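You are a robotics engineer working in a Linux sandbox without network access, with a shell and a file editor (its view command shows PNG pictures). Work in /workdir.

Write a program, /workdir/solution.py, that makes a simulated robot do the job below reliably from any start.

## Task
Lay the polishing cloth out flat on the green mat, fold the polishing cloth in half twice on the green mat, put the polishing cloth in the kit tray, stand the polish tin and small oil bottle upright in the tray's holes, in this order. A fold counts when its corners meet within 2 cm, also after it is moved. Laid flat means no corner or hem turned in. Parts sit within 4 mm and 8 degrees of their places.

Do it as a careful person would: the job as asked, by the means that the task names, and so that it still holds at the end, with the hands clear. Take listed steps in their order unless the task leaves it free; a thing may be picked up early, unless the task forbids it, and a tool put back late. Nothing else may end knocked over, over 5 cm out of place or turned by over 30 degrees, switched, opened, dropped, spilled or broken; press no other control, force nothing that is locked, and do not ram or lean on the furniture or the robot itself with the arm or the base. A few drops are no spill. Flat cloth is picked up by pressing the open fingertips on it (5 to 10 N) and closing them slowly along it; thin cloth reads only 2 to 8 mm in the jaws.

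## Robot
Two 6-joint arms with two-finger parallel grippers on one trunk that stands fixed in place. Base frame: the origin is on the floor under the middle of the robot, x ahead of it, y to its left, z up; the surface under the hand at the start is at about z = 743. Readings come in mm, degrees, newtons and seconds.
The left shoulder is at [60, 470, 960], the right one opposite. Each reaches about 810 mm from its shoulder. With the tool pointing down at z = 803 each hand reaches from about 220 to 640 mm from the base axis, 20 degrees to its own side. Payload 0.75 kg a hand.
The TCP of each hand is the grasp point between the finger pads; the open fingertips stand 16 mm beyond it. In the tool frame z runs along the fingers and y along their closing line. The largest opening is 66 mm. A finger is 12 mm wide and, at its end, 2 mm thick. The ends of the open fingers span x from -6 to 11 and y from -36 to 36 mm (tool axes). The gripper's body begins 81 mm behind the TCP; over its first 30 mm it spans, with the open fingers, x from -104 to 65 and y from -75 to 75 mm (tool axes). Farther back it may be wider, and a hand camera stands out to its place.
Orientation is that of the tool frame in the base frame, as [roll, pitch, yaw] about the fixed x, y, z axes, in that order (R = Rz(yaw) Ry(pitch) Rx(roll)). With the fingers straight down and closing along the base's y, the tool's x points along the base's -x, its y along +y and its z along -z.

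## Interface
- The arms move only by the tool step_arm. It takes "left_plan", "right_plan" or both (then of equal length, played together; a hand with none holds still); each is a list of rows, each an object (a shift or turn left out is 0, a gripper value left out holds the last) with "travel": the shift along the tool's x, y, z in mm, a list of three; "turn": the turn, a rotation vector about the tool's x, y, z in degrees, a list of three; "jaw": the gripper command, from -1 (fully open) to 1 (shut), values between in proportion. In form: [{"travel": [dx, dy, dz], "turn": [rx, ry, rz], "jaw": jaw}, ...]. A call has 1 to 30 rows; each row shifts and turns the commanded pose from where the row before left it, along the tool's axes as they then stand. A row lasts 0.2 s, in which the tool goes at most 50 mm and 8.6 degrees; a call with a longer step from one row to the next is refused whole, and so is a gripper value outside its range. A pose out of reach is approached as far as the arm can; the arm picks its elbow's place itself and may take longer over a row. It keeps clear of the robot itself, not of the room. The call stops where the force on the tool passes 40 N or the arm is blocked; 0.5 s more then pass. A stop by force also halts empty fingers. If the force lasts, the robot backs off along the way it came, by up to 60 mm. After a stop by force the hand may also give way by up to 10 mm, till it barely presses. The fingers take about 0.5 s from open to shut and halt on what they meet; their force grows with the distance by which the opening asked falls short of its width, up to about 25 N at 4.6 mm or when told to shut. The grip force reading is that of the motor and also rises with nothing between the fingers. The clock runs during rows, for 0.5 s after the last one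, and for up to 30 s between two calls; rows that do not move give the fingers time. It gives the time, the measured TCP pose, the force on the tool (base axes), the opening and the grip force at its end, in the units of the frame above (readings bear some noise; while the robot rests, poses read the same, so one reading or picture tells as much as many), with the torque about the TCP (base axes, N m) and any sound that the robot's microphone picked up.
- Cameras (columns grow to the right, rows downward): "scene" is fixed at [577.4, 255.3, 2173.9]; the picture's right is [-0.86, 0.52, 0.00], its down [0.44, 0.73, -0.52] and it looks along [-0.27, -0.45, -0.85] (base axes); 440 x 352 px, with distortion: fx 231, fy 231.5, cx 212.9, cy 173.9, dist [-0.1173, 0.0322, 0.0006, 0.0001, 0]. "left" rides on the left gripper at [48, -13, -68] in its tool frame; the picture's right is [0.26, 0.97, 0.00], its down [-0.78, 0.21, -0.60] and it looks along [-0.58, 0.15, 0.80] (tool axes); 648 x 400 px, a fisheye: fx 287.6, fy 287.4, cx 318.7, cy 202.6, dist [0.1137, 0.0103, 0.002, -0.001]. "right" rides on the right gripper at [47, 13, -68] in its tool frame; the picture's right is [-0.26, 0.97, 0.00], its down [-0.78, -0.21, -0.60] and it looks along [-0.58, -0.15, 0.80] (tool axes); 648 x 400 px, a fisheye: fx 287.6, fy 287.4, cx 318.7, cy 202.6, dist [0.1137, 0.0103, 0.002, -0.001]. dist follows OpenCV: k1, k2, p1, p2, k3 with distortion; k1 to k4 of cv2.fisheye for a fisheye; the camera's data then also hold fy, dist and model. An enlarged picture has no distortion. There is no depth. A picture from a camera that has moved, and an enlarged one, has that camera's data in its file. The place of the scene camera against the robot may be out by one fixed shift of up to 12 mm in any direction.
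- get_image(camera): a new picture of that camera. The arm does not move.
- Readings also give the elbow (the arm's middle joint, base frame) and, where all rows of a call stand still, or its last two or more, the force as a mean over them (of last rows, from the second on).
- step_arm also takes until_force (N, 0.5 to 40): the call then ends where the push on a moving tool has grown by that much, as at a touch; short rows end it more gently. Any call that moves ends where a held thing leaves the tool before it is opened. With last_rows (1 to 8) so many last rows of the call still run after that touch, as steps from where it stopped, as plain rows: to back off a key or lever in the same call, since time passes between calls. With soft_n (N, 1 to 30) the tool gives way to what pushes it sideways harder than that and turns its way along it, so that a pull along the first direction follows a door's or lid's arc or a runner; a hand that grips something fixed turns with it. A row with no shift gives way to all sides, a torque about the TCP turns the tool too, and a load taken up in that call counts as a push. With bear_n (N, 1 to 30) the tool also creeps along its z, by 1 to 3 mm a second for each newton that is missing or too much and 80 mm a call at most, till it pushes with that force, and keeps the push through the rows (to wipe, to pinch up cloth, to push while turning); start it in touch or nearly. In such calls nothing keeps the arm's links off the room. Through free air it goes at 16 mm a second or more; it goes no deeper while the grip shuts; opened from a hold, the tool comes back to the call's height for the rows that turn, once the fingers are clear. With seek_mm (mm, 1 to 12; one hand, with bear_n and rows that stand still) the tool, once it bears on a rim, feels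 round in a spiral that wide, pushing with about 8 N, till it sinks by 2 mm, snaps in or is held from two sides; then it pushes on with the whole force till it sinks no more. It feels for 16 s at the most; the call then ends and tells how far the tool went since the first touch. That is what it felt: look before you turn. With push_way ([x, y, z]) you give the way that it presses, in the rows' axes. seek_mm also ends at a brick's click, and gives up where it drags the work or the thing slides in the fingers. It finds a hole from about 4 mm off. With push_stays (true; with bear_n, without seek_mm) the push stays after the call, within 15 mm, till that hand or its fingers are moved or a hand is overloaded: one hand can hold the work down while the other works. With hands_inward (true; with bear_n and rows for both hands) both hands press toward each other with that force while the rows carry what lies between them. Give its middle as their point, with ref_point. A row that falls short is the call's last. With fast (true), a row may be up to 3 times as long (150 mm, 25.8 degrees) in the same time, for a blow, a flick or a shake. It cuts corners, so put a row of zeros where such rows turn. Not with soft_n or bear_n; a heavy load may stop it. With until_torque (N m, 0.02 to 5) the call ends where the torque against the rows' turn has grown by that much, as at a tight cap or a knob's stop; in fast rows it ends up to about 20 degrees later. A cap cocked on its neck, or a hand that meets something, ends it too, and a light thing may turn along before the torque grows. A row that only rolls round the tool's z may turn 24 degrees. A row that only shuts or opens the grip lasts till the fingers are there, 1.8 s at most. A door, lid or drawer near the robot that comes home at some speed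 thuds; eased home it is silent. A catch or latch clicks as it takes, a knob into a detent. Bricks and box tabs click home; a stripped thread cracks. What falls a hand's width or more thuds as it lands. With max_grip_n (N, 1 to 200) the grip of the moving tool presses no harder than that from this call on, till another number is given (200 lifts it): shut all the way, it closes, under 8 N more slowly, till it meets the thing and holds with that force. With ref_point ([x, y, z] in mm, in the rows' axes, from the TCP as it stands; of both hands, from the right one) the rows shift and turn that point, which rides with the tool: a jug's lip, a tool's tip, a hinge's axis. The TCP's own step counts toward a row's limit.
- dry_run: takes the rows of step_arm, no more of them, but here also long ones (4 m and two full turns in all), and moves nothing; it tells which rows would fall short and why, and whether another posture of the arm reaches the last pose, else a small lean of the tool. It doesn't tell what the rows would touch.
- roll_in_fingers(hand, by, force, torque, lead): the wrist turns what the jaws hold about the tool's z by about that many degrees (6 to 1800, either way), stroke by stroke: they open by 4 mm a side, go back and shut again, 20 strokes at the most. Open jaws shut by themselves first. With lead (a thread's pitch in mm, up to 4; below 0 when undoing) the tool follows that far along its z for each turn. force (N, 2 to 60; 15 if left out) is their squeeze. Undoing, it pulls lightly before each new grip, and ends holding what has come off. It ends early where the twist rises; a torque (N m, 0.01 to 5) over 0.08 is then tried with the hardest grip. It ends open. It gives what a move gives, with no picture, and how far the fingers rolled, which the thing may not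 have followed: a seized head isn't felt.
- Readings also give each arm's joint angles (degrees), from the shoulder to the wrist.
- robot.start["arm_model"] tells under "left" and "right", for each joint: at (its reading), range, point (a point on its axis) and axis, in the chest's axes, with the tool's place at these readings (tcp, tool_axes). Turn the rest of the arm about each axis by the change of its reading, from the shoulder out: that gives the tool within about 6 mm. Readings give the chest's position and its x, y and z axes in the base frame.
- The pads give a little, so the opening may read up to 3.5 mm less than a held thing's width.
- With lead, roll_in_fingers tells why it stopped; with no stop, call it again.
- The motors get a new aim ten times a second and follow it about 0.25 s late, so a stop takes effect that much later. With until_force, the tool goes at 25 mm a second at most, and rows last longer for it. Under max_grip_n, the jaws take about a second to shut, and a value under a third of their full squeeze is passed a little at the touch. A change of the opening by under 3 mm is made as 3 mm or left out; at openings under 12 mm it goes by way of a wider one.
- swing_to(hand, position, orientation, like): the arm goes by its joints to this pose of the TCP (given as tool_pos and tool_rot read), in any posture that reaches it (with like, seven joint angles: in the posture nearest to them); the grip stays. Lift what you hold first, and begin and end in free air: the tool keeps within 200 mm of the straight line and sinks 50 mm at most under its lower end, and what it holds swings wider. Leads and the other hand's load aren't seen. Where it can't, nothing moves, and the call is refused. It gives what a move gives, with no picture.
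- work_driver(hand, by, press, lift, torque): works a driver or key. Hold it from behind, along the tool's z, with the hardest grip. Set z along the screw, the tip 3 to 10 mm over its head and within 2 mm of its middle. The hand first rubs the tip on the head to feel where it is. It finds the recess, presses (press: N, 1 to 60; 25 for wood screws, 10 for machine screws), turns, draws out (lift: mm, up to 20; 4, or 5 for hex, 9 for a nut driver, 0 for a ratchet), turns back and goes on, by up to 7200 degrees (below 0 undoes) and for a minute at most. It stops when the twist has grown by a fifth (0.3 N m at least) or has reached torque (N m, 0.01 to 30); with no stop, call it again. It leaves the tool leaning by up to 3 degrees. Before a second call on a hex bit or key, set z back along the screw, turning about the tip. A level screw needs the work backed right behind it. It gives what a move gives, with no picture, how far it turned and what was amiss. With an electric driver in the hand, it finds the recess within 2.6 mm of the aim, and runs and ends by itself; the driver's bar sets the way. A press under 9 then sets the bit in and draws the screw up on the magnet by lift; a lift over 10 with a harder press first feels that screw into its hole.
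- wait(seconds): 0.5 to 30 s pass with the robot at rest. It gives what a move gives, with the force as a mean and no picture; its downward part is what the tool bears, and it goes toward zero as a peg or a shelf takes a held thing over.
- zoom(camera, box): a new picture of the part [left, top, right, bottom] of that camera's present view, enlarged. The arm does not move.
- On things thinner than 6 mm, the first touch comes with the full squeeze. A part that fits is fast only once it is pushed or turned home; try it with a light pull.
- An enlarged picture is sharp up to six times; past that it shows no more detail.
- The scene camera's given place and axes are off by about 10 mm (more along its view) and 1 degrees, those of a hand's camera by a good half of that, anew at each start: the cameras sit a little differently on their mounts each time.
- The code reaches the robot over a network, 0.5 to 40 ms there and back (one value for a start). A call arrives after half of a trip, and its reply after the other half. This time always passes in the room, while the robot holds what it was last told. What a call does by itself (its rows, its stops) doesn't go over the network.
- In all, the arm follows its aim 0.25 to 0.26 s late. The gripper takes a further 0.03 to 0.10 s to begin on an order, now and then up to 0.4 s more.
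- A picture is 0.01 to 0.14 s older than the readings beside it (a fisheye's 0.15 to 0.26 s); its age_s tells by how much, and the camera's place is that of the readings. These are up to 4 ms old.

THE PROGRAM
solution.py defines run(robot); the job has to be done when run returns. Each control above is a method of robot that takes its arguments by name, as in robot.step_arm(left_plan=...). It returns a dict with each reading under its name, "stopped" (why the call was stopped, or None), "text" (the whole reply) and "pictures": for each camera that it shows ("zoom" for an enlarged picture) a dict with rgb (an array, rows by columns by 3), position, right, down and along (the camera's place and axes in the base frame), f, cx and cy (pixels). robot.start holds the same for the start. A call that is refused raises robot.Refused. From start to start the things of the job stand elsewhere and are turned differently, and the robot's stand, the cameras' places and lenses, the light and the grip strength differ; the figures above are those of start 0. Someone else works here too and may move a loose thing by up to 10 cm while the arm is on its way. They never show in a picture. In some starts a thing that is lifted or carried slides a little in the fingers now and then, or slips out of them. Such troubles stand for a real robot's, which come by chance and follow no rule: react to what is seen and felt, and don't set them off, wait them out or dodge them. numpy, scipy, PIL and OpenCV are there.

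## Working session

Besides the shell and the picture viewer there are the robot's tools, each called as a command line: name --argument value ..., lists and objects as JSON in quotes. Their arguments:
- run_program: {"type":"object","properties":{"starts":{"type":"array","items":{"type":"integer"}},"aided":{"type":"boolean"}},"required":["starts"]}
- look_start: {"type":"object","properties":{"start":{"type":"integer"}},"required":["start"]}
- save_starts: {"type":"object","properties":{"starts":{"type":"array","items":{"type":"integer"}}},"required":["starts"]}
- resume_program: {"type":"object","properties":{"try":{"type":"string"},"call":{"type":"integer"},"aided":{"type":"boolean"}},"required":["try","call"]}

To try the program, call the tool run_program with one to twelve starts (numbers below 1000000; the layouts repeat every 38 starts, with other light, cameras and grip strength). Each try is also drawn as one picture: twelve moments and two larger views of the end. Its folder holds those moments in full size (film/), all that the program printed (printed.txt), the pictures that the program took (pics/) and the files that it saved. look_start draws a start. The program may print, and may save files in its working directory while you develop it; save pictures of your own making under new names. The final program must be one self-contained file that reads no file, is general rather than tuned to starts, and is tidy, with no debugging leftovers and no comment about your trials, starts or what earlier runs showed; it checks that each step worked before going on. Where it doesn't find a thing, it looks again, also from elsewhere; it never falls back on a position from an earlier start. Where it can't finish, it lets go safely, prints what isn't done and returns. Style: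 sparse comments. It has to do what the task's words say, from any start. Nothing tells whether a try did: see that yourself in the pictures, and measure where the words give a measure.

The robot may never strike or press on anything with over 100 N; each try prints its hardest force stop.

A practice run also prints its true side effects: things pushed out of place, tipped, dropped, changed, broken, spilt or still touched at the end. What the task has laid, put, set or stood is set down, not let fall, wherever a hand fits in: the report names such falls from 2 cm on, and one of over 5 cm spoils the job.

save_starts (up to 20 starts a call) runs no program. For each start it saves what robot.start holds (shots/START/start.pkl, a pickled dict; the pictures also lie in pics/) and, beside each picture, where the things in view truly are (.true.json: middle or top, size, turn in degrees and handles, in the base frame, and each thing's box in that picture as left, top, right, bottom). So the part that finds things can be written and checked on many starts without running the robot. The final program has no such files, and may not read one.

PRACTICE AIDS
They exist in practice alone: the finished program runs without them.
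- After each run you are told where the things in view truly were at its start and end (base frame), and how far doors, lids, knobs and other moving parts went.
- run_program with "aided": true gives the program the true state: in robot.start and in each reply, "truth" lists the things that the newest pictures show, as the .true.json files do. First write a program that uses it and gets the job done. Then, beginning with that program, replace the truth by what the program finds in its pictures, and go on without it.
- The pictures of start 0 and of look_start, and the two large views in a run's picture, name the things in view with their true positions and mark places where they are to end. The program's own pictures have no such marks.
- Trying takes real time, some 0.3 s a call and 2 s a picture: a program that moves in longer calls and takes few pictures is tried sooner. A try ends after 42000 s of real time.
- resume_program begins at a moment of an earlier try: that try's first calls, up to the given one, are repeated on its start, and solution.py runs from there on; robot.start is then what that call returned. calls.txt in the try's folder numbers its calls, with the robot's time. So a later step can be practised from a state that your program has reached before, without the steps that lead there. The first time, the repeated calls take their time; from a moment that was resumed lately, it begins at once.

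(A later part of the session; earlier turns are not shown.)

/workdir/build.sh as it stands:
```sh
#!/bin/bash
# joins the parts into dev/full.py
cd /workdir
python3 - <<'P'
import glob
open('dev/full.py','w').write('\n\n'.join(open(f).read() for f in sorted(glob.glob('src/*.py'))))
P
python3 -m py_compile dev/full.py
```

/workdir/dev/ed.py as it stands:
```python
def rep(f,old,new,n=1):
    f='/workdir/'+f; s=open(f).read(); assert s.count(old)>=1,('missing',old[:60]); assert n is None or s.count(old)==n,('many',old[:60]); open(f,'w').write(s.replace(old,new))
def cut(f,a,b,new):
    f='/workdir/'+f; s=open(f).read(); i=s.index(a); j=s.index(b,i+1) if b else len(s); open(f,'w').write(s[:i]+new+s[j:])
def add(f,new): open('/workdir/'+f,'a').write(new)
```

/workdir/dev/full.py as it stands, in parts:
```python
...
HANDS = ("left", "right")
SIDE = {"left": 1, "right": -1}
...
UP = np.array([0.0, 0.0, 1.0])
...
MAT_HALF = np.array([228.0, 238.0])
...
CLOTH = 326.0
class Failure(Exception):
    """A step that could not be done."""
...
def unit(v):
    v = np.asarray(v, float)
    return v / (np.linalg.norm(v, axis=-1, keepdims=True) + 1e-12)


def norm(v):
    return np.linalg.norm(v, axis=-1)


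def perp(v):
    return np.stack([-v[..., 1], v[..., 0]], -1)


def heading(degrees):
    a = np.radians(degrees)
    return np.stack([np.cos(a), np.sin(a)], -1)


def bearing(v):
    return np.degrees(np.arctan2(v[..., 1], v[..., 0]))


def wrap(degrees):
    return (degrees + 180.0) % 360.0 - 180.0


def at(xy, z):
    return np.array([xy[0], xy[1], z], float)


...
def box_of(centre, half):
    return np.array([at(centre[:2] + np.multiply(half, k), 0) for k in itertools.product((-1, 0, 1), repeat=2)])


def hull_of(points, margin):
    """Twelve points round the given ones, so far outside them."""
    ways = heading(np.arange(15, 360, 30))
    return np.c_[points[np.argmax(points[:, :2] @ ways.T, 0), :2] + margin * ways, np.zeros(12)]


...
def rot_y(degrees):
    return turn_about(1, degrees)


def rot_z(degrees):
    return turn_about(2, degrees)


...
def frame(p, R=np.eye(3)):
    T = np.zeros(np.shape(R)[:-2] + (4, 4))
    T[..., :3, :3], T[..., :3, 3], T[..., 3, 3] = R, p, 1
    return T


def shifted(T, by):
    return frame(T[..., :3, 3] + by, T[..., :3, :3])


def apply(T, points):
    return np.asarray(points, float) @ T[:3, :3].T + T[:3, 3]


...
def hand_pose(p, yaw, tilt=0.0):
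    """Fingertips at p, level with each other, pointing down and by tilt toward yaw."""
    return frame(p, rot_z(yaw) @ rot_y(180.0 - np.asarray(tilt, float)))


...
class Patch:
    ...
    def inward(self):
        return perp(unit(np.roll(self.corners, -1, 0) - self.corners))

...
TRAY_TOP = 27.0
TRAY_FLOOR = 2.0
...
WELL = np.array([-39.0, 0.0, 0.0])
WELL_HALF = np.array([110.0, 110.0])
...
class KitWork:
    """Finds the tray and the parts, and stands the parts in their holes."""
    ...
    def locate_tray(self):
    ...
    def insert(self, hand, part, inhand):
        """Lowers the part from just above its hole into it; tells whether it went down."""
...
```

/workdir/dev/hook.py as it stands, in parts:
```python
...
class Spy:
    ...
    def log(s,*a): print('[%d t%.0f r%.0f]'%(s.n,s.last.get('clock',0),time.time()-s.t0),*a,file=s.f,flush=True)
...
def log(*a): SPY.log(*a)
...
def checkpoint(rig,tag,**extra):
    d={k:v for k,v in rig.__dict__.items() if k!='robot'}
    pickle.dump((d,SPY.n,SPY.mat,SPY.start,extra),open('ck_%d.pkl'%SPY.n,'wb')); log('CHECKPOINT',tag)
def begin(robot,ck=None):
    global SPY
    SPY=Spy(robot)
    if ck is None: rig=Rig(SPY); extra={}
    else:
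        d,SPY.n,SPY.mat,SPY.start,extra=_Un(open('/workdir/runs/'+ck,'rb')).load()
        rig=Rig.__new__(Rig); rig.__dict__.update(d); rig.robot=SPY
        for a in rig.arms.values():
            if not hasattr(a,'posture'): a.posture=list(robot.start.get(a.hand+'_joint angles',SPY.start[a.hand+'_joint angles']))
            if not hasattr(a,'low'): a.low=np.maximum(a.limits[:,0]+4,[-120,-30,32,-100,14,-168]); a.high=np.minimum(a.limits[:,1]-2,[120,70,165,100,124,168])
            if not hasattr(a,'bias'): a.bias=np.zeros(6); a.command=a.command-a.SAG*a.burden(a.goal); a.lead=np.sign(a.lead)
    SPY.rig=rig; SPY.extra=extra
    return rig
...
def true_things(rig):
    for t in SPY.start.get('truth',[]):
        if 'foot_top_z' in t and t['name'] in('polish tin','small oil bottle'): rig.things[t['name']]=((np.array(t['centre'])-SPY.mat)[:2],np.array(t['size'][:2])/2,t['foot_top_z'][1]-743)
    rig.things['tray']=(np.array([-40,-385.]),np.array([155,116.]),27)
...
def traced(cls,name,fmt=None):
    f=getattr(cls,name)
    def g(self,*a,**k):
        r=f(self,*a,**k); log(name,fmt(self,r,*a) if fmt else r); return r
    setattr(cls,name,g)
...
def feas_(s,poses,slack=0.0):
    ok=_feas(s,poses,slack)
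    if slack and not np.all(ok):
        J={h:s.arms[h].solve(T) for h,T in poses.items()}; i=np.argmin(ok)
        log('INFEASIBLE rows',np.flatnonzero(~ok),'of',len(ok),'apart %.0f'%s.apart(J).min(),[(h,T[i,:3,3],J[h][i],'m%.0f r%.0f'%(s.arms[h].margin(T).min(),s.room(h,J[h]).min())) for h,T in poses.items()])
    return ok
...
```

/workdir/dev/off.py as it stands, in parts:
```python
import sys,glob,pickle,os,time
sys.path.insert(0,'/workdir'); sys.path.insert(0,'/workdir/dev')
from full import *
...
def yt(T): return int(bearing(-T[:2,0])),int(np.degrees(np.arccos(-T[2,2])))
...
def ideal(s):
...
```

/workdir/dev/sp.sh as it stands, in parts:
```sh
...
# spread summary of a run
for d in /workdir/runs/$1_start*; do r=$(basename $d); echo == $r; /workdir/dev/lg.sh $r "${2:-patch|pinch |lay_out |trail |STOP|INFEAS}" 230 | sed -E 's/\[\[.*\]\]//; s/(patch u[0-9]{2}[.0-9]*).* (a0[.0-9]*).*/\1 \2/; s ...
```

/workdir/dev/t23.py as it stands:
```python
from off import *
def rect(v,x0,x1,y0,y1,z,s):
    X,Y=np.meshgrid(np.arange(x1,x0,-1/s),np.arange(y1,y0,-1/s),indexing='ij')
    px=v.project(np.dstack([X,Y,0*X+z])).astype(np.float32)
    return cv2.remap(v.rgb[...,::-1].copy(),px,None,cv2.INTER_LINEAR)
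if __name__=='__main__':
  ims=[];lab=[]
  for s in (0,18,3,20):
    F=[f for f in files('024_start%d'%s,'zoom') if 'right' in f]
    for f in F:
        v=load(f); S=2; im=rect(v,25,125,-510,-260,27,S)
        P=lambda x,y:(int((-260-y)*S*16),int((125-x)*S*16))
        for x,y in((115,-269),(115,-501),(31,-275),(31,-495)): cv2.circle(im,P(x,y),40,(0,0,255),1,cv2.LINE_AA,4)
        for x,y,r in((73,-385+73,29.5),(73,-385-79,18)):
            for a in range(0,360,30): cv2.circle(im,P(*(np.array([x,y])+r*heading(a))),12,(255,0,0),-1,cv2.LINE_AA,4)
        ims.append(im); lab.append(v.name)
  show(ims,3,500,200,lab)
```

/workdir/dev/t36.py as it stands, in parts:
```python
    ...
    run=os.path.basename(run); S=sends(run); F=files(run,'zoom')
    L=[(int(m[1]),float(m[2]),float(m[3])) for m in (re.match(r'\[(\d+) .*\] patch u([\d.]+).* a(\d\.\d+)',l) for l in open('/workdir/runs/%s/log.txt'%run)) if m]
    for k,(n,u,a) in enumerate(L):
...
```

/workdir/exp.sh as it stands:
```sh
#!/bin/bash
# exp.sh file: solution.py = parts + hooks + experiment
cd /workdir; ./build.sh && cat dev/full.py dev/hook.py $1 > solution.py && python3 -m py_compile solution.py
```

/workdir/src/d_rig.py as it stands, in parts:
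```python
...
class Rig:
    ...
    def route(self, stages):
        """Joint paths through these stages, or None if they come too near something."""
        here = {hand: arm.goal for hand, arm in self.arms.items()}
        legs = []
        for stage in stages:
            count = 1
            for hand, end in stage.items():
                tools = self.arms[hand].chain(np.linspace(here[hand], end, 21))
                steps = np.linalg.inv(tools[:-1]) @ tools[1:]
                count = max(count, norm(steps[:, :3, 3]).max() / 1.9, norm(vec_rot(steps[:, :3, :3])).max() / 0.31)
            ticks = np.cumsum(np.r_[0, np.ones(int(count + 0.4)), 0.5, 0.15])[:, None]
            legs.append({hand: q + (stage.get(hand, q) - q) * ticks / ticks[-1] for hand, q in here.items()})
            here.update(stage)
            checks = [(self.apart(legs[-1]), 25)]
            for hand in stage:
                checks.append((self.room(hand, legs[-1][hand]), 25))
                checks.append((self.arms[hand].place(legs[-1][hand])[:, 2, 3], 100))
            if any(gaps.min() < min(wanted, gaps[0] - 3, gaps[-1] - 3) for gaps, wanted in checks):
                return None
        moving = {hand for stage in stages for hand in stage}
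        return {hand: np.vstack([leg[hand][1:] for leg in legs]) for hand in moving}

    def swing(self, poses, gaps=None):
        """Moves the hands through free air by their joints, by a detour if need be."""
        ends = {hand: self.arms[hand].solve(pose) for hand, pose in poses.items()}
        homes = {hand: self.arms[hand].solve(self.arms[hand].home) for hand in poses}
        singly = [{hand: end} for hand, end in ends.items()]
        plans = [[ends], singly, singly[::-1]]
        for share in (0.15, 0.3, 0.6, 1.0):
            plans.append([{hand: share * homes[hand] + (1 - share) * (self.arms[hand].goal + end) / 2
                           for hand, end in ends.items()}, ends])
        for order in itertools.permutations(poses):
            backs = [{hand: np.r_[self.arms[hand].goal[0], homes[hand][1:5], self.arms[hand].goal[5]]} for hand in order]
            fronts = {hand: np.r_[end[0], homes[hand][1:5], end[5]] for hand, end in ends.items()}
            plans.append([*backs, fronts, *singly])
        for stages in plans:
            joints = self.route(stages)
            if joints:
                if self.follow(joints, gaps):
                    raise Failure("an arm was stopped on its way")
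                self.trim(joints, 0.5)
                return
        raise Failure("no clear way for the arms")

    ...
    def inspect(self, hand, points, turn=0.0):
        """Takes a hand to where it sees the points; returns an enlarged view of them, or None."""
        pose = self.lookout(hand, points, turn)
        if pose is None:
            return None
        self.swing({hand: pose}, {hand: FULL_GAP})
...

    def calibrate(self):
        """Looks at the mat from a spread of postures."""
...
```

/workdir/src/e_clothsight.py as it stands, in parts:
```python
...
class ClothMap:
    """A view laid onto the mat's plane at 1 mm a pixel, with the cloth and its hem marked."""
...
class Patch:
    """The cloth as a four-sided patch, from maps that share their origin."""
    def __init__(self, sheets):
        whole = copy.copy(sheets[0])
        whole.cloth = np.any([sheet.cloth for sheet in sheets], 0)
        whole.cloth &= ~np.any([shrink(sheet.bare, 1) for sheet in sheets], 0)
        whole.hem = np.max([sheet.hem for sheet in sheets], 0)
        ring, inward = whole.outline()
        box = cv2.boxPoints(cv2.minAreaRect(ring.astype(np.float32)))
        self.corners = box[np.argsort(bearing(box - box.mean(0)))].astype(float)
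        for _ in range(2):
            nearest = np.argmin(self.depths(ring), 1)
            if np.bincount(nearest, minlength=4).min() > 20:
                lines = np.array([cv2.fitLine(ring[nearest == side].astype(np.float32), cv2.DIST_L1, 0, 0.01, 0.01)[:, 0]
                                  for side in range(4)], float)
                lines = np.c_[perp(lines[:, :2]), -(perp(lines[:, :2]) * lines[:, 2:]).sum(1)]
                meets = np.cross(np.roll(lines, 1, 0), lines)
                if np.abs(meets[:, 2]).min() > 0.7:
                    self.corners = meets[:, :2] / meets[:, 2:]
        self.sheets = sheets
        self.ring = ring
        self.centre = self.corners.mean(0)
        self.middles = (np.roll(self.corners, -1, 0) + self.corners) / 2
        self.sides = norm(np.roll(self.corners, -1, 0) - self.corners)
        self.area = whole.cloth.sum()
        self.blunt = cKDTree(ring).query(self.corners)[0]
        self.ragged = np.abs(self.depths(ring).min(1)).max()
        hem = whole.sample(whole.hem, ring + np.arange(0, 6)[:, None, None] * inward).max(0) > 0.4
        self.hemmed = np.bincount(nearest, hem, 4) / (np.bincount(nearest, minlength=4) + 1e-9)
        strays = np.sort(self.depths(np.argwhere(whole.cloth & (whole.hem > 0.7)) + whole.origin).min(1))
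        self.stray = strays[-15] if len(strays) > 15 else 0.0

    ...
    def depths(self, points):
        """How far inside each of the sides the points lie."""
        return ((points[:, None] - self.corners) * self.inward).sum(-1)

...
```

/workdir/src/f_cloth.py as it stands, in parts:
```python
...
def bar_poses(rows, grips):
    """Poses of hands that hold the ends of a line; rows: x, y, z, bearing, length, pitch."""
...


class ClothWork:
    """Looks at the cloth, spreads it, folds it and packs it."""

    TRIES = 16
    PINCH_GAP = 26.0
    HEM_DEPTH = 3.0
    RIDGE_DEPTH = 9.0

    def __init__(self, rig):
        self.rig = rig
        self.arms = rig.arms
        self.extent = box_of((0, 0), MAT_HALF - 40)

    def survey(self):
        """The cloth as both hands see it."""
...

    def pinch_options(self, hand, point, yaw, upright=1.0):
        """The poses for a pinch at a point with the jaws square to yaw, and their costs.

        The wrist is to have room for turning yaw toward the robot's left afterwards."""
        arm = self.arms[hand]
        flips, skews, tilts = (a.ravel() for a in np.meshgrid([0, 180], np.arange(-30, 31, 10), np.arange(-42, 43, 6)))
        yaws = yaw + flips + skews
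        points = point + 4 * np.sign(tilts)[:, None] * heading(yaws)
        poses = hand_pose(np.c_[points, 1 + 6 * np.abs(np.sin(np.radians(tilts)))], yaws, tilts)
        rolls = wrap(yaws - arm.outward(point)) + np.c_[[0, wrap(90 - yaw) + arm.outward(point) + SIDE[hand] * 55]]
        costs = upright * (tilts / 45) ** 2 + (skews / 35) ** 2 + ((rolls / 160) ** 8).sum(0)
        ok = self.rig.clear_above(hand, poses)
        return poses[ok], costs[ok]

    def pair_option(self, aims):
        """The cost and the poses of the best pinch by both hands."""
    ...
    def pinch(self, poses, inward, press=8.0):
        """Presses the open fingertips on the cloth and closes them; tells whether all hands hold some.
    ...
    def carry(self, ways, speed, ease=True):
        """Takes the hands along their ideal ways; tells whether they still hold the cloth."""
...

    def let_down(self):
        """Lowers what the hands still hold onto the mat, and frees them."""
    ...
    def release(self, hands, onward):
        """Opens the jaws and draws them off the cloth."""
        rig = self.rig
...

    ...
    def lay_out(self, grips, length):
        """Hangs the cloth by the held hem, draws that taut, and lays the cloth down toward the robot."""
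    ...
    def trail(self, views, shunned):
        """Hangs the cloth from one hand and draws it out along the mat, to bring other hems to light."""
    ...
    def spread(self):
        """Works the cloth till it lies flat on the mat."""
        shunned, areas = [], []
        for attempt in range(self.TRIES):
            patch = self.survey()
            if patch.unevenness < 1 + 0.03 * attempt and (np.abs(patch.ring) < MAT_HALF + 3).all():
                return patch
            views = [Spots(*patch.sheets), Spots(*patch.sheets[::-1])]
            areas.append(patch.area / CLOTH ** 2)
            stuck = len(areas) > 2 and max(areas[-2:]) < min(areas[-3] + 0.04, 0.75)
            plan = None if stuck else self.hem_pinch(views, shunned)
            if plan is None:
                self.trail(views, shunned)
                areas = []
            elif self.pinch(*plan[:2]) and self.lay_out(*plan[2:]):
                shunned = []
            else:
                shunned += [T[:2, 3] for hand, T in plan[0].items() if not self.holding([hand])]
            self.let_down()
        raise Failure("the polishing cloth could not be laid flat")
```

```bash
cd /workdir && cat > /tmp/p.py <<'E'
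import sys; sys.path.insert(0,'/workdir/dev')
from ed import *
f='src/d_rig.py'
rep(f,'''        for stages in plans:
''','''        for detours in np.random.default_rng(0).normal([0, -15, 10, 0, 0, 0], [12, 10, 20, 10, 10, 30], (80, 2, 6)):
            plans.append([{hand: np.clip(end + detour, self.arms[hand].low, self.arms[hand].high)
                           for (hand, end), detour in zip(ends.items(), detours)}, ends])
        for stages in plans:
''')
rep(f,"gaps[0] - 3, gaps[-1] - 3)","gaps[0] - 5, gaps[-1] - 5)")
f='src/f_cloth.py'
cut(f,"            if plan is None:\n                self.trail",None,'''            try:
                if plan is None:
                    areas = []
                    self.trail(views, shunned)
                else:
                    shunned += [T[:2, 3] for T in plan[0].values()]
                    if self.pinch(*plan[:2]) and self.lay_out(*plan[2:]):
                        shunned = []
                    else:
                        areas = []
            except Failure as failure:
                print("Trying again:", failure)
            self.let_down()
        raise Failure("the polishing cloth could not be laid flat")

    def ridge_pinch(self, points, uprights):
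        """The cost and the poses of a pinch that raises a ridge from one of the two points to the other."""
        choices = []
        for order in ([0, 1], [1, 0]):
            yaw = bearing(points[order[0]] - points[order[1]])
            if abs(wrap(yaw - 90)) < 105:
                choices.append(self.pair_option({hand: (points[i], yaw, uprights[i], 10) for hand, i in zip(HANDS, order)}))
        return min(choices, key=lambda choice: choice[0])

    def strip_place(self):
        """The middle and the bearing that put the once folded cloth best at hand for the second fold."""
        choices = []
        for turn, x, y in itertools.product(range(-30, 31, 15), (-50, -20), range(-90, 91, 30)):
            onward = heading(180 + turn)
            free = MAT_HALF - 14 - np.abs(onward) * CLOTH / 4 - np.abs(perp(onward)) * CLOTH / 2
            centre = np.clip(self.rig.front + [x + abs(turn), y], -free, free)
            costs = [self.ridge_pinch(centre + np.outer([-1 - miss, 1 - miss], 72 * onward), (12, 0.7))[0] for miss in (0, 0.25)]
            choices.append((sum(costs) + (turn / 45) ** 2, centre, 90 + turn))
        return min(choices, key=lambda choice: choice[0])[1:]

    def fold(self, patch, side, uprights, press, centre, way):
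        """Lifts the cloth by the middles of a side and the one opposite, so that it hangs double, and lays it down."""
        sides = [side, side - 2]
        points = patch.ring[cKDTree(patch.ring).query(patch.middles[sides])[1]] + self.RIDGE_DEPTH * patch.inward[sides]
        _, poses = self.ridge_pinch(points, uprights)
        if not poses or not self.pinch(poses, {hand: unit(patch.centre - T[:2, 3]) for hand, T in poses.items()}, press):
            return False
        first, hang, onward = self.bar, CLOTH / 2, heading(way + 90)
        grips = {hand: rot_z(-first[3]) @ T[:3, :3] for hand, T in poses.items()}
        start, end = centre - (hang / 2 + 45) * onward, centre + (hang / 2 - 8) * onward
        span = first[4] + 4
        raised = np.r_[first[:2], hang + 15, first[3], span, 0]
        stages = [(raised, 90), (np.linspace(raised, [*start, hang + 10, way, span, 0], 7)[1:], 110),
                  ([[*(start + 70 * onward), hang - 35, way, span, 0], [*(end - 40 * onward), 35, way, span, -15],
                    [*end, 12, way, span - 2, -25]], 70)]
        if not all(self.carry(bar_poses(rows, grips), speed) for rows, speed in stages):
            return False
        self.release(HANDS, onward)
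        self.extent = hull_of(apply(frame(at(centre, 0), rot_z(way)), box_of((0, 0), (span / 2, hang / 2))), 25)
        return True

    def fold_twice(self, patch):
        if not self.fold(patch, np.argmax(patch.inward[:, 1]), (1, 1), 8, *self.strip_place()):
            return None
        patch = self.survey()
        if not self.fold(patch, np.argmax(patch.hemmed + patch.sides / 100), (12, 0.7), 17, self.packet_place, 90):
            return None
        return self.survey()

    @property
    def packet_place(self):
        free = MAT_HALF - CLOTH / 4 - 25
        return np.clip(self.rig.front - [10, 20], -free, free)
''')
rep(f,"def pinch_options(self, hand, point, yaw, upright=1.0):","def pinch_options(self, hand, point, yaw, upright=1.0, skew=30):")
rep(f,"np.arange(-30, 31, 10)","np.arange(-skew, skew + 1, 10)")
rep(f,"RIDGE_DEPTH = 9.0","RIDGE_DEPTH = 8.0")
E
python3 /tmp/p.py; ./build.sh; cd dev; cat > t38.py <<'E'
from off import *
seen=set()
for s in range(38):
    rig=ideal(s)
    if not rig or tuple(rig.mat) in seen: continue
    seen.add(tuple(rig.mat)); W=ClothWork(rig); t=time.time(); c,b=W.strip_place(); t=time.time()-t
    cost,P=W.ridge_pinch(c+np.outer([-1,1],72*heading(b+90)),(12,.7))
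    print(s,rig.mat[:2],(c+rig.mat[:2]).round(),b,'%.2f'%cost,P and [((T[:2,3]+rig.mat[:2]).round().tolist(),yt(T)) for T in P.values()])
print(t)
E
python3 t38.py
```

```text
0 [493. -19.] [410. -80.] 90 0.54 [([342.0, -80.0], (0, 24)), ([482.0, -80.0], (9, 0))]
1 [393.  81.] [380.  60.] 90 0.54 [([452.0, 60.0], (-10, 0)), ([312.0, 60.0], (0, 24))]
2 [443.  31.] [380.  60.] 90 0.54 [([452.0, 60.0], (-10, 0)), ([312.0, 60.0], (0, 24))]
3 [443. 131.] [380.  70.] 90 0.54 [([452.0, 70.0], (-10, 0)), ([312.0, 70.0], (0, 24))]
7 [393. -69.] [380. -60.] 90 0.54 [([312.0, -60.0], (0, 24)), ([452.0, -60.0], (9, 0))]
10 [393. -19.] [410. -80.] 90 0.54 [([342.0, -80.0], (0, 24)), ([482.0, -80.0], (9, 0))]
11 [393.  31.] [380.  60.] 90 0.54 [([452.0, 60.0], (-10, 0)), ([312.0, 60.0], (0, 24))]
18 [543. -69.] [410. -90.] 90 0.62 [([342.0, -91.0], (-10, 24)), ([482.0, -90.0], (9, 0))]
20 [443.  81.] [380.  60.] 90 0.54 [([452.0, 60.0], (-10, 0)), ([312.0, 60.0], (0, 24))]
21 [443. -69.] [380. -60.] 90 0.54 [([312.0, -60.0], (0, 24)), ([452.0, -60.0], (9, 0))]
25 [493.  81.] [380.  60.] 90 0.54 [([452.0, 60.0], (-10, 0)), ([312.0, 60.0], (0, 24))]
26 [393. 131.] [380.  70.] 90 0.54 [([452.0, 70.0], (-10, 0)), ([312.0, 70.0], (0, 24))]
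28 [443. -19.] [410. -80.] 90 0.54 [([342.0, -80.0], (0, 24)), ([482.0, -80.0], (9, 0))]
2.9255049228668213
```

```bash
cd /workdir && cat > /tmp/p.py <<'E'
import sys; sys.path.insert(0,'/workdir/dev')
from ed import *
f='src/f_cloth.py'
cut(f,"    def strip_place","    def fold(","")
cut(f,"    def fold(",None,'''    def fold(self, patch, side, uprights, press, centre):
        """Lifts the cloth by the middles of a side and the one opposite, so that it hangs double, and lays it down."""
        sides = [side, side - 2]
        _, poses = self.ridge_pinch(patch.middles[sides] + self.RIDGE_DEPTH * patch.inward[sides], uprights)
        if not poses or not self.pinch(poses, {hand: unit(patch.centre - T[:2, 3]) for hand, T in poses.items()}, press):
            return False
        first, hang = self.bar, CLOTH / 2
        grips = {hand: rot_z(-first[3]) @ T[:3, :3] for hand, T in poses.items()}
        half = np.array([hang / 2, first[4] / 2 + self.RIDGE_DEPTH])
        x, y = np.clip(centre, half + 16 - MAT_HALF, MAT_HALF - half - 16)
        raised = np.r_[first[:2], hang + 15, first[3], first[4] + 4, 0]
        way = [(x + dx, y, z, 90, first[4] + 4, pitch) for dx, z, pitch in self.DRAPE]
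        stages = [(raised, 90), (np.linspace(raised, way[0], 7)[1:], 110), (way[1:], 70)]
        if not all(self.carry(bar_poses(rows, grips), speed) for rows, speed in stages):
            return False
        self.release(HANDS, np.array([-1.0, 0.0]))
        self.extent = box_of((x, y), half + 25)
        return True

    def fold_twice(self, patch):
        front = self.rig.front
        if not self.fold(patch, np.argmax(patch.inward[:, 1]), (1, 1), 8, front - [40, 75 * np.sign(front[1])]):
            return None
        patch = self.survey()
        if not self.fold(patch, np.argmax(patch.hemmed + patch.sides / 100), (12, 0.7), 17, front - [10, 30]):
            return None
        return self.survey()

    def pack(self, patch, tray):
        """Lifts the folded cloth by the middle of its spine and lays it into the tray's well."""
        hand = min(HANDS, key=lambda h: norm(self.arms[h].root - tray[:2, 3]))
        spine = np.argmax(patch.inward[:, 0])
        inward = patch.inward[spine]
        pose = hand_pose(at(patch.middles[spine] + 6 * inward, 1), bearing(inward) - SIDE[hand] * 90)
        if not self.pinch({hand: pose}, {hand: inward}, 17):
            return False
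        well = frame(apply(tray, WELL + TRAY_FLOOR * UP), rot_z(SIDE[hand] * 90 + wrap(4 * bearing(tray[:2, 0])) / 4))
        grip = hand_pose(np.zeros(3), -SIDE[hand] * 90)
        way = [well @ frame([min(dx, 100), 0, z], rot_y(pitch)) @ grip for dx, z, pitch in self.DRAPE]
        height = CLOTH / 2 + TRAY_TOP + 35
        if not self.carry({hand: [shifted(T, (height - T[2, 3]) * UP) for T in (pose, way[0])]}, 100):
            return False
        obstacle = self.rig.things.pop("tray")
        laid = self.carry({hand: way}, 70)
        self.release([hand], -0.2 * well[:2, 0])
        self.rig.things["tray"] = obstacle
        return laid
''')
rep(f,"    RIDGE_DEPTH = 8.0\n","""    RIDGE_DEPTH = 8.0
    # the way that lays a doubled cloth down: distance beyond its place, height, pitch
    DRAPE = [(126, 173, 0), (56, 128, 0), (-33, 35, -15), (-73, 12, -25)]
""")
f='src/e_clothsight.py'
rep(f,"self.middles = (np.roll(self.corners, -1, 0) + self.corners) / 2","self.middles = (np.roll(self.corners, -1, 0) + self.corners) / 2\n        self.middles += np.diag(self.depths(ring[cKDTree(ring).query(self.middles)[1]]))[:, None] * self.inward")
add('dev/hook.py',"traced(ClothWork,'fold',lambda s,r,*a:r); traced(ClothWork,'pack',lambda s,r,*a:r)\n")
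E
python3 /tmp/p.py; cat > dev/e16.py <<'E'
@guarded
def run(robot):
    global SNAP
    SNAP=False
    rig=begin(robot); rig.calibrate(); true_things(rig); W=ClothWork(rig); W.TRIES=6; K=KitWork(rig)
    P=W.spread(); checkpoint(rig,'flat',P=P); SNAP=True
    _f=W.fold
    def f(P,*a): checkpoint(rig,'fold',P=P); return _f(P,*a)
    W.fold=f
    P=W.fold_twice(P); SNAP=False
    if P is None: return
    K.locate_tray(); checkpoint(rig,'pack',P=P,tray=K.tray); W.pack(P,K.tray)
    c=apply(K.tray,WELL); Patch([ClothMap(rig.inspect('right',box_of(c,WELL_HALF),t),c) for t in(-40,40)])
E
./exp.sh dev/e16.py; python3 - <<'E'
import sys; sys.path.insert(0,'/workdir/dev')
from off import *
g={h:hand_pose(np.zeros(3),0)[:3,:3] for h in HANDS}
print(bar_poses([0,0,0,90,100,-25],g)['left'][:3,2], (rot_y(-25)@g['left'])[:,2])
E
```

```text
[[-0.   -0.42 -0.91  0.  ]] [ 0.42  0.   -0.91]
```

run_program --starts '[1,2,6,18,25,7,10,20]' --aided true

```text
start 1: the program ran to its end; ended at 470 s after 262 calls; force stops 0; side effects: none; picture: runs/030_start1/film.png
truly, at the start (base frame, mm): polishing cloth middle [370.0, 15.0, 760.0], its own corners [[332.0, 120.0, 744.0], [368.0, 17.0, 744.0], [432.0, -127.0, 744.0], [307.0, 67.0, 744.0]], 27% lying open; green mat top [393.0, 81.0, 743.0], turned -90.0 degrees; kit tray top [314.0, -304.0, 745.0], turned -90.0 degrees; polish tin middle [351.0, 391.0, 754.0], turned -119.0 degrees; small oil bottle middle [595.0, 386.0, 777.0], turned -56.0 degrees; four-slot shelf middle [383.0, 780.0, 746.0], turned -90.0 degrees; three-slot shelf middle [473.0, 780.0, 746.0], turned -90.0 degrees; kit tray middle [353.0, -304.0, 755.0], turned -90.0 degrees; sample fob middle [554.0, 766.0, 760.0], turned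 -90.0 degrees; sample fob middle [554.0, 719.0, 760.0], turned -90.0 degrees; yellow sample disc middle [602.0, 731.0, 773.0], turned -90.0 degrees; red sample disc middle [602.0, 789.0, 773.0], turned -90.0 degrees; sample holder middle [578.0, 790.0, 748.0], turned -90.0 degrees
truly, at the end (base frame, mm): polishing cloth middle [308.0, -298.0, 751.0], its own corners [[397.0, -356.0, 746.0], [375.0, -379.0, 748.0], [381.0, -379.0, 746.0], [364.0, -380.0, 746.0]], 26% lying open; green mat top [393.0, 81.0, 743.0], turned -90.0 degrees; kit tray top [314.0, -304.0, 745.0], turned -90.0 degrees; polish tin middle [351.0, 391.0, 754.0], turned -119.0 degrees; small oil bottle middle [595.0, 386.0, 777.0], turned -56.0 degrees; kit tray middle [353.0, -304.0, 755.0], turned -90.0 degrees; teal dowel middle [302.0, -649.0, 783.0], turned -90.0 degrees; teal dowel middle [340.0, -649.0, 783.0], turned -90.0 degrees; teal dowel middle [378.0, -649.0, 783.0], turned -90.0 degrees; teal dowel middle [416.0, -649.0, 783.0], turned -90.0 degrees; dowel holder middle [378.0, -649.0, 751.0], turned -90.0 degrees; teal dowel middle [454.0, -649.0, 783.0], turned -90.0 degrees

start 2: the program ran to its end; ended at 355 s after 227 calls; force stops 0; side effects: none; picture: runs/030_start2/film.png
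truly, at the start (base frame, mm): polishing cloth middle [461.0, 38.0, 761.0], its own corners [[397.0, 115.0, 745.0], [430.0, 17.0, 744.0], [559.0, -60.0, 744.0], [391.0, 71.0, 749.0]], 19% lying open; green mat top [443.0, 31.0, 743.0], turned -90.0 degrees; kit tray top [364.0, -354.0, 745.0], turned -90.0 degrees; polish tin middle [328.0, 341.0, 754.0], turned 94.0 degrees; small oil bottle middle [399.0, 339.0, 777.0], turned 99.0 degrees; kit tray middle [403.0, -354.0, 755.0], turned -90.0 degrees
truly, at the end (base frame, mm): polishing cloth middle [348.0, -374.0, 762.0], its own corners [[369.0, -411.0, 746.0], [374.0, -404.0, 746.0], [448.0, -420.0, 746.0], [379.0, -418.0, 753.0]], 20% lying open; green mat top [443.0, 31.0, 743.0], turned -90.0 degrees; kit tray top [364.0, -354.0, 745.0], turned -90.0 degrees; polish tin middle [328.0, 341.0, 754.0], turned 94.0 degrees; small oil bottle middle [399.0, 339.0, 777.0], turned 99.0 degrees; kit tray middle [403.0, -354.0, 755.0], turned -90.0 degrees; teal dowel middle [352.0, -699.0, 783.0], turned -90.0 degrees; teal dowel middle [390.0, -699.0, 783.0], turned -90.0 degrees; teal dowel middle [428.0, -699.0, 783.0], turned -90.0 degrees; teal dowel middle [466.0, -699.0, 783.0], turned -90.0 degrees; dowel holder middle [428.0, -699.0, 751.0], turned -90.0 degrees; teal dowel middle [504.0, -699.0, 783.0], turned -90.0 degrees; four-slot shelf middle [433.0, 730.0, 746.0], turned -90.0 degrees

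start 6: the program ran to its end; ended at 330 s after 185 calls; force stops 0; side effects: none; picture: runs/030_start6/film.png
truly, at the start (base frame, mm): polishing cloth middle [494.0, 169.0, 757.0], its own corners [[416.0, 234.0, 744.0], [474.0, 151.0, 744.0], [638.0, 131.0, 747.0], [410.0, 172.0, 744.0]], 25% lying open; green mat top [443.0, 131.0, 743.0], turned -90.0 degrees; kit tray top [364.0, -254.0, 745.0], turned -90.0 degrees; polish tin middle [304.0, 443.0, 754.0], turned -39.0 degrees; small oil bottle middle [390.0, 459.0, 777.0], turned -9.0 degrees; kit tray middle [403.0, -254.0, 755.0], turned -90.0 degrees
truly, at the end (base frame, mm): polishing cloth middle [428.0, 128.0, 756.0], its own corners [[537.0, 22.0, 744.0], [372.0, 208.0, 744.0], [399.0, 167.0, 771.0], [448.0, 88.0, 757.0]], 31% lying open; green mat top [443.0, 131.0, 743.0], turned -90.0 degrees; kit tray top [364.0, -254.0, 745.0], turned -90.0 degrees; polish tin middle [304.0, 443.0, 754.0], turned -39.0 degrees; small oil bottle middle [390.0, 459.0, 777.0], turned -9.0 degrees; kit tray middle [403.0, -254.0, 755.0], turned -90.0 degrees; teal dowel middle [352.0, -599.0, 783.0], turned -90.0 degrees; teal dowel middle [390.0, -599.0, 783.0], turned -90.0 degrees; teal dowel middle [428.0, -599.0, 783.0], turned -90.0 degrees; teal dowel middle [466.0, -599.0, 783.0], turned -90.0 degrees; dowel holder middle [428.0, -599.0, 751.0], turned -90.0 degrees; teal dowel middle [504.0, -599.0, 783.0], turned -90.0 degrees
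EXC Failure('the polishing cloth could not be laid flat')

start 18: the program ran to its end; ended at 356 s after 204 calls; force stops 0; side effects: none; picture: runs/030_start18/film.png
truly, at the start (base frame, mm): polishing cloth middle [522.0, -119.0, 756.0], its own corners [[451.0, -15.0, 744.0], [534.0, -125.0, 744.0], [637.0, -224.0, 744.0], [450.0, -128.0, 744.0]], 28% lying open; green mat top [543.0, -69.0, 743.0], turned -90.0 degrees; kit tray top [464.0, -454.0, 745.0], turned -90.0 degrees; polish tin middle [521.0, 280.0, 754.0], turned -161.0 degrees; small oil bottle middle [559.0, 208.0, 777.0], turned 171.0 degrees; four-slot shelf middle [533.0, 630.0, 746.0], turned -90.0 degrees; three-slot shelf middle [623.0, 630.0, 746.0], turned -90.0 degrees; kit tray middle [503.0, -454.0, 755.0], turned -90.0 degrees; sample fob middle [704.0, 616.0, 760.0], turned -90.0 degrees; sample fob middle [704.0, 569.0, 760.0], turned -90.0 degrees; sample holder middle [728.0, 640.0, 748.0], turned -90.0 degrees; red sample disc middle [752.0, 639.0, 773.0], turned -90.0 degrees; yellow sample disc middle [752.0, 581.0, 773.0], turned -90.0 degrees
truly, at the end (base frame, mm): polishing cloth middle [492.0, -45.0, 746.0], its own corners [[347.0, 118.0, 747.0], [641.0, 113.0, 747.0], [653.0, -205.0, 752.0], [332.0, -197.0, 751.0]], 93% lying open; green mat top [543.0, -69.0, 743.0], turned -90.0 degrees; kit tray top [464.0, -454.0, 745.0], turned -90.0 degrees; polish tin middle [521.0, 280.0, 754.0], turned -161.0 degrees; small oil bottle middle [559.0, 208.0, 777.0], turned 171.0 degrees; kit tray middle [503.0, -454.0, 755.0], turned -90.0 degrees; four-slot shelf middle [533.0, 630.0, 746.0], turned -90.0 degrees
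EXC Failure('the polishing cloth could not be laid flat')

start 25: the program ran to its end; ended at 299 s after 170 calls; force stops 0; side effects: none; picture: runs/030_start25/film.png
truly, at the start (base frame, mm): polishing cloth middle [459.0, 85.0, 756.0], its own corners [[372.0, 138.0, 744.0], [453.0, 63.0, 744.0], [587.0, 59.0, 749.0], [372.0, 69.0, 744.0]], 25% lying open; green mat top [493.0, 81.0, 743.0], turned -90.0 degrees; kit tray top [414.0, -304.0, 745.0], turned -90.0 degrees; polish tin middle [329.0, 388.0, 754.0], turned 165.0 degrees; small oil bottle middle [512.0, 371.0, 777.0], turned 117.0 degrees
truly, at the end (base frame, mm): polishing cloth middle [409.0, -314.0, 760.0], its own corners [[415.0, -385.0, 747.0], [481.0, -360.0, 752.0], [516.0, -390.0, 747.0], [359.0, -332.0, 752.0]], 26% lying open; green mat top [493.0, 81.0, 743.0], turned -90.0 degrees; kit tray top [414.0, -304.0, 745.0], turned -90.0 degrees; polish tin middle [329.0, 388.0, 754.0], turned 165.0 degrees; small oil bottle middle [512.0, 371.0, 777.0], turned 117.0 degrees; kit tray middle [453.0, -304.0, 755.0], turned -90.0 degrees; teal dowel middle [554.0, -649.0, 783.0], turned -90.0 degrees; dowel holder middle [478.0, -649.0, 751.0], turned -90.0 degrees

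start 7: the program ran to its end; ended at 259 s after 164 calls; force stops 0; side effects: none; picture: runs/030_start7/film.png
truly, at the start (base frame, mm): polishing cloth middle [419.0, -140.0, 759.0], its own corners [[383.0, -40.0, 744.0], [418.0, -135.0, 744.0], [520.0, -235.0, 744.0], [349.0, -121.0, 744.0]], 27% lying open; green mat top [393.0, -69.0, 743.0], turned -90.0 degrees; kit tray top [314.0, -454.0, 745.0], turned -90.0 degrees; polish tin middle [251.0, 242.0, 754.0], turned 137.0 degrees; small oil bottle middle [504.0, 246.0, 777.0], turned 69.0 degrees; kit tray middle [353.0, -454.0, 755.0], turned -90.0 degrees
truly, at the end (base frame, mm): polishing cloth middle [427.0, 4.0, 753.0], its own corners [[500.0, -101.0, 745.0], [486.0, -85.0, 744.0], [448.0, -15.0, 744.0], [497.0, 51.0, 759.0]], 30% lying open; green mat top [393.0, -69.0, 743.0], turned -90.0 degrees; kit tray top [314.0, -454.0, 745.0], turned -90.0 degrees; polish tin middle [251.0, 242.0, 754.0], turned 137.0 degrees; small oil bottle middle [504.0, 246.0, 777.0], turned 69.0 degrees; four-slot shelf middle [383.0, 630.0, 746.0], turned -90.0 degrees; sample fob middle [554.0, 569.0, 760.0], turned -90.0 degrees; three-slot shelf middle [473.0, 630.0, 746.0], turned -90.0 degrees; yellow sample disc middle [602.0, 581.0, 773.0], turned -90.0 degrees; sample fob middle [554.0, 616.0, 760.0], turned -90.0 degrees; red sample disc middle [602.0, 639.0, 773.0], turned -90.0 degrees; sample holder middle [578.0, 640.0, 748.0], turned -90.0 degrees
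EXC Failure('the kit tray was not found')

start 10: the program ran to its end; ended at 232 s after 138 calls; force stops 0; side effects: none; picture: runs/030_start10/film.png
truly, at the start (base frame, mm): polishing cloth middle [373.0, -40.0, 757.0], its own corners [[345.0, 59.0, 753.0], [378.0, -47.0, 744.0], [452.0, -190.0, 747.0], [308.0, 12.0, 744.0]], 27% lying open; green mat top [393.0, -19.0, 743.0], turned -90.0 degrees; kit tray top [314.0, -404.0, 745.0], turned -90.0 degrees; polish tin middle [247.0, 307.0, 754.0], turned 86.0 degrees; small oil bottle middle [528.0, 299.0, 777.0], turned 171.0 degrees; kit tray middle [353.0, -404.0, 755.0], turned -90.0 degrees
truly, at the end (base frame, mm): polishing cloth middle [327.0, -431.0, 757.0], its own corners [[235.0, -482.0, 750.0], [248.0, -477.0, 748.0], [337.0, -407.0, 746.0], [400.0, -419.0, 746.0]], 24% lying open; green mat top [393.0, -19.0, 743.0], turned -90.0 degrees; kit tray top [314.0, -404.0, 745.0], turned -90.0 degrees; polish tin middle [247.0, 307.0, 754.0], turned 86.0 degrees; small oil bottle middle [528.0, 299.0, 777.0], turned 171.0 degrees; kit tray middle [353.0, -404.0, 755.0], turned -90.0 degrees; teal dowel middle [302.0, -749.0, 783.0], turned -90.0 degrees; teal dowel middle [340.0, -749.0, 783.0], turned -90.0 degrees; four-slot shelf middle [383.0, 680.0, 746.0], turned -90.0 degrees; sample fob middle [554.0, 620.0, 760.0], turned -90.0 degrees; teal dowel middle [378.0, -749.0, 783.0], turned -90.0 degrees; three-slot shelf middle [473.0, 680.0, 746.0], turned -90.0 degrees; teal dowel middle [416.0, -749.0, 783.0], turned -90.0 degrees; yellow sample disc middle [602.0, 631.0, 773.0], turned -90.0 degrees; dowel holder middle [378.0, -749.0, 751.0], turned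 -90.0 degrees; teal dowel middle [454.0, -749.0, 783.0], turned -90.0 degrees

start 20: the program ran to its end; ended at 269 s after 166 calls; force stops 0; side effects: none; picture: runs/030_start20/film.png
truly, at the start (base frame, mm): polishing cloth middle [432.0, 46.0, 760.0], its own corners [[352.0, 112.0, 744.0], [425.0, 29.0, 744.0], [572.0, 14.0, 744.0], [357.0, 48.0, 753.0]], 21% lying open; green mat top [443.0, 81.0, 743.0], turned -90.0 degrees; kit tray top [364.0, -304.0, 745.0], turned -90.0 degrees; polish tin middle [618.0, 404.0, 754.0], turned -167.0 degrees; small oil bottle middle [300.0, 378.0, 777.0], turned -22.0 degrees; kit tray middle [403.0, -304.0, 755.0], turned -90.0 degrees
truly, at the end (base frame, mm): polishing cloth middle [346.0, -326.0, 761.0], its own corners [[399.0, -373.0, 747.0], [421.0, -356.0, 747.0], [381.0, -350.0, 748.0], [357.0, -287.0, 751.0]], 22% lying open; green mat top [443.0, 81.0, 743.0], turned -90.0 degrees; kit tray top [364.0, -304.0, 745.0], turned -90.0 degrees; polish tin middle [618.0, 404.0, 754.0], turned -167.0 degrees; small oil bottle middle [300.0, 378.0, 777.0], turned -22.0 degrees; kit tray middle [403.0, -304.0, 755.0], turned -90.0 degrees; teal dowel middle [352.0, -649.0, 783.0], turned -90.0 degrees; teal dowel middle [390.0, -649.0, 783.0], turned -90.0 degrees; teal dowel middle [428.0, -649.0, 783.0], turned -90.0 degrees; dowel holder middle [428.0, -649.0, 751.0], turned -90.0 degrees; teal dowel middle [504.0, -649.0, 783.0], turned -90.0 degrees
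```

```bash
cd /workdir; cat > dev/sp.py <<'E'
# compact summary of runs: sp.py 'RUN*' [verbose from fold on]
import sys,glob,re,os,ast,numpy as np
def mis(C,a):
    C=np.array(C,float); D=np.linalg.norm(C[:,None]-C,axis=-1)
    return [int(x) for x in min([D[0,1],D[2,3]],[D[0,3],D[1,2]],key=sum)] if a>.38 else int(D.max())
for d in sorted(sum([glob.glob('/workdir/runs/'+p) for p in sys.argv[1].split(',')],[])):
    o=[]; folding=False
    for l in open(d+'/log.txt'):
        m=re.match(r'\[(\d+) t(\d+) r\d+\] (\w+) ?(.*)',l)
        if not m:
            if re.match(r'[\w.]*(Error|Failure|Refused)',l): o.append(l.strip()[-70:])
            continue
        n,t,k,r=m.groups(); c=lambda s:re.sub(r' +',' ',re.sub(r"[(),']|\.(?=[ \]])|np\.|_(?= )",'',s)).replace('[ ','[')
        if k=='patch':
            u=float(re.match(r'u([\d.]+)',r)[1]); a=float(re.search(r' a(\d\.\d+)',r)[1]); T=re.search(r'\[\[.*\]\]',r)
            if folding: o.append('<%s %s MIS %s>'%(n,c(r[r.index('['):T.start() if T else r.rindex(']')+1]),T and mis(ast.literal_eval(T[0]),a)))
            else: o.append('<%s a%.2f%s>'%(n,a,' u%.1f'%u if u<3 else ''))
        elif k=='pinch': o.append('p'+c(re.search(r'\[.*?\]',r)[0]))
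        elif k=='lay_out': folding=False; o.append('lay'+('' if 'True' in r else 'FAIL')+'/'.join(c(r).split()[1:3]))
        elif k in('fold','pack','trail','unpack','seated','insert','smooth'): folding=k in('fold','pack'); o.append(k+('FAIL' if 'False' in r else ''))
        elif k=='STOP' and 'held thing' not in r: o.append('STOP%s %s'%(n,r[:70]))
        elif k=='INFEASIBLE': o.append('INF%s %s'%(n,' '.join(re.findall(r'apart -?\d+|m-?\d+ r-?\d+',r))))
    print(os.path.basename(d)[9:]+':',*o,'t'+t)
E
python3 dev/sp.py '030*'
```

```text
1: <38 a0.28> p[1.9 1.9] lay168/168 <64 a0.63> p[2.6 1.8] lay272/273 <92 a0.97 u1.6> p[1.9 1.4] layFAIL292/295 <116 a1.00 u0.7> p[1.6 1.3] lay260/258 <151 a0.96> p[1.9 1.6] lay292/298 <178 a1.00 u1.0> p[1.0 2.6] fold <203 [161 324 172 329] b [0 7 4 10] r7 s10 a0.51 [100 99 99 2]  MIS [43, 6]> p[3.2 3.5] fold <237 [170 172 166 176] b [3 8 15 10] r11 s13 a0.27 [0 98 99 3]  MIS 30> p[65.9 3.5] pack <262 [236 230 239 234] b [3 2 3 3] r41 s55 a0.43 [100 100 100 100]  MIS [40, 6]> t470
10: <34 a0.27> p[1.6 1.6] lay296/300 <58 a0.98 u0.8> p[1.8 2.9] fold <88 [161 328 162 325] b [7 2 5 2] r8 s9 a0.50 [99 100 100 1]  MIS [18, 11]> p[1.6 1.8] fold <113 [153 234 198 168] b [7 1 26 8] r17 s25 a0.32 [100 98 16 4]  MIS 177> p[65.7 1.9] pack <138 [227 212 228 213] b [2 2 2 1] r32 s64 a0.38 [100 100 100 100]  MIS 176> t232
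18: <38 a0.29> p[3.1 2.1] lay304/299 <72 a0.62> p[2.6 1.6] lay376/375 <103 a0.59> p[2.6 1.6] lay376/392 <130 a0.57> p[65.8 1.8] trail <155 a0.27> p[2.1 2.1] lay368/366 <186 a0.49> p[1.6 1.3] lay280/307 devmod.Failure: the polishing cloth could not be laid flat t356
2: <38 a0.19> p[1.7 65.9] trail <63 a0.26> p[2.7 2.2] lay308/287 <90 a0.86> p[1.5 1.4] lay296/298 <124 a0.99 u0.7> p[1.7 2.0] fold <155 [163 331 163 327] b [3 7 9 6] r7 s15 a0.51 [100 100 100 2]  MIS [19, 14]> p[2.2 4.3] fold <200 [200 207 170 159] b [2 30 6 11] r24 s21 a0.30 [9 95 100 3]  MIS 115> p[65.9 2.1] pack <227 [237 229 237 229] b [2 2 101 1] r73 s69 a0.26 [98 100 100 97]  MIS 79> t354
20: <34 a0.21> p[2.0 2.0] lay284/290 <58 a0.99 u0.5> p[2.3 2.3] fold <92 [158 331 167 329] b [4 1 3 2] r5 s12 a0.51 [100 100 100 6]  MIS [13, 11]> STOP105 short  can: row 1 (row 1: the arm would meet the other arm; short by 1 STOP107 short  can: row 1 (row 1: the arm would meet the other arm; short by 1 STOP109 short  can: row 1 (row 1: the arm would meet the other arm; short by 1 STOP115 short  can: row 1 (row 1: the arm would meet the other arm; short by 1 STOP117 short  can: row 1 (row 1: the arm would meet the other arm; short by 2 STOP119 short  can: row 1 (row 1: the arm would meet the other arm; short by 1 p[2.3 2.3] fold <141 [177 216 199 155] b [5 10 36 6] r30 s31 a0.31 [9 97 100 1]  MIS 133> p[65.9 2.0] pack <166 [218 128 190 220] b [2 1 5 38] r50 s57 a0.27 [100 100 100 82]  MIS 95> t269
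25: <38 a0.25> p[1.5 1.9] lay136/169 <67 a0.57> p[1.9 1.9] lay224/220 <93 a0.99 u0.7> p[2.2 2.2] fold <114 [164 329 160 327] b [1 3 5 2] r3 s7 a0.51 [100 100 100 3]  MIS [5, 15]> p[2.2 2.2] fold <145 [322 261 322 261] b [1 1 132 32] r118 s123 a0.38 [86 100 96 14]  MIS 189> p[65.9 2.2] pack <170 [226 161 223 228] b [2 2 35 11] r50 s47 a0.32 [100 100 100 98]  MIS 167> t298
6: <38 a0.25> p[2.0 1.7] lay180/161 <66 a0.56> p[1.0 1.7] lay148/140 <92 a0.45> p[1.7 1.7] lay156/151 <120 a0.50> p[2.3 65.7] trail <145 a0.36> p[2.0 65.7] trail <170 a0.39> p[1.7 65.7] trail devmod.Failure: the polishing cloth could not be laid flat t330
7: <38 a0.27> p[1.5 2.3] lay296/295 <71 a0.98 u0.9> p[1.5 2.3] fold <92 [159 332 166 328] b [1 4 2 2] r4 s9 a0.51 [100 100 100 4]  MIS [22, 8]> p[3.4 1.9] fold <127 [166 210 195 158] b [7 0 19 11] r12 s13 a0.30 [100 99 15 2]  MIS 152> devmod.Failure: the kit tray was not found t259
```

```bash
cd /workdir/dev && python3 t36.py '030_start1,030_start10,030_start2,030_start20,030_start25,030_start7' 'k>=len(L)-3+(run[-1]=="7")' 185
```

```text
17
```

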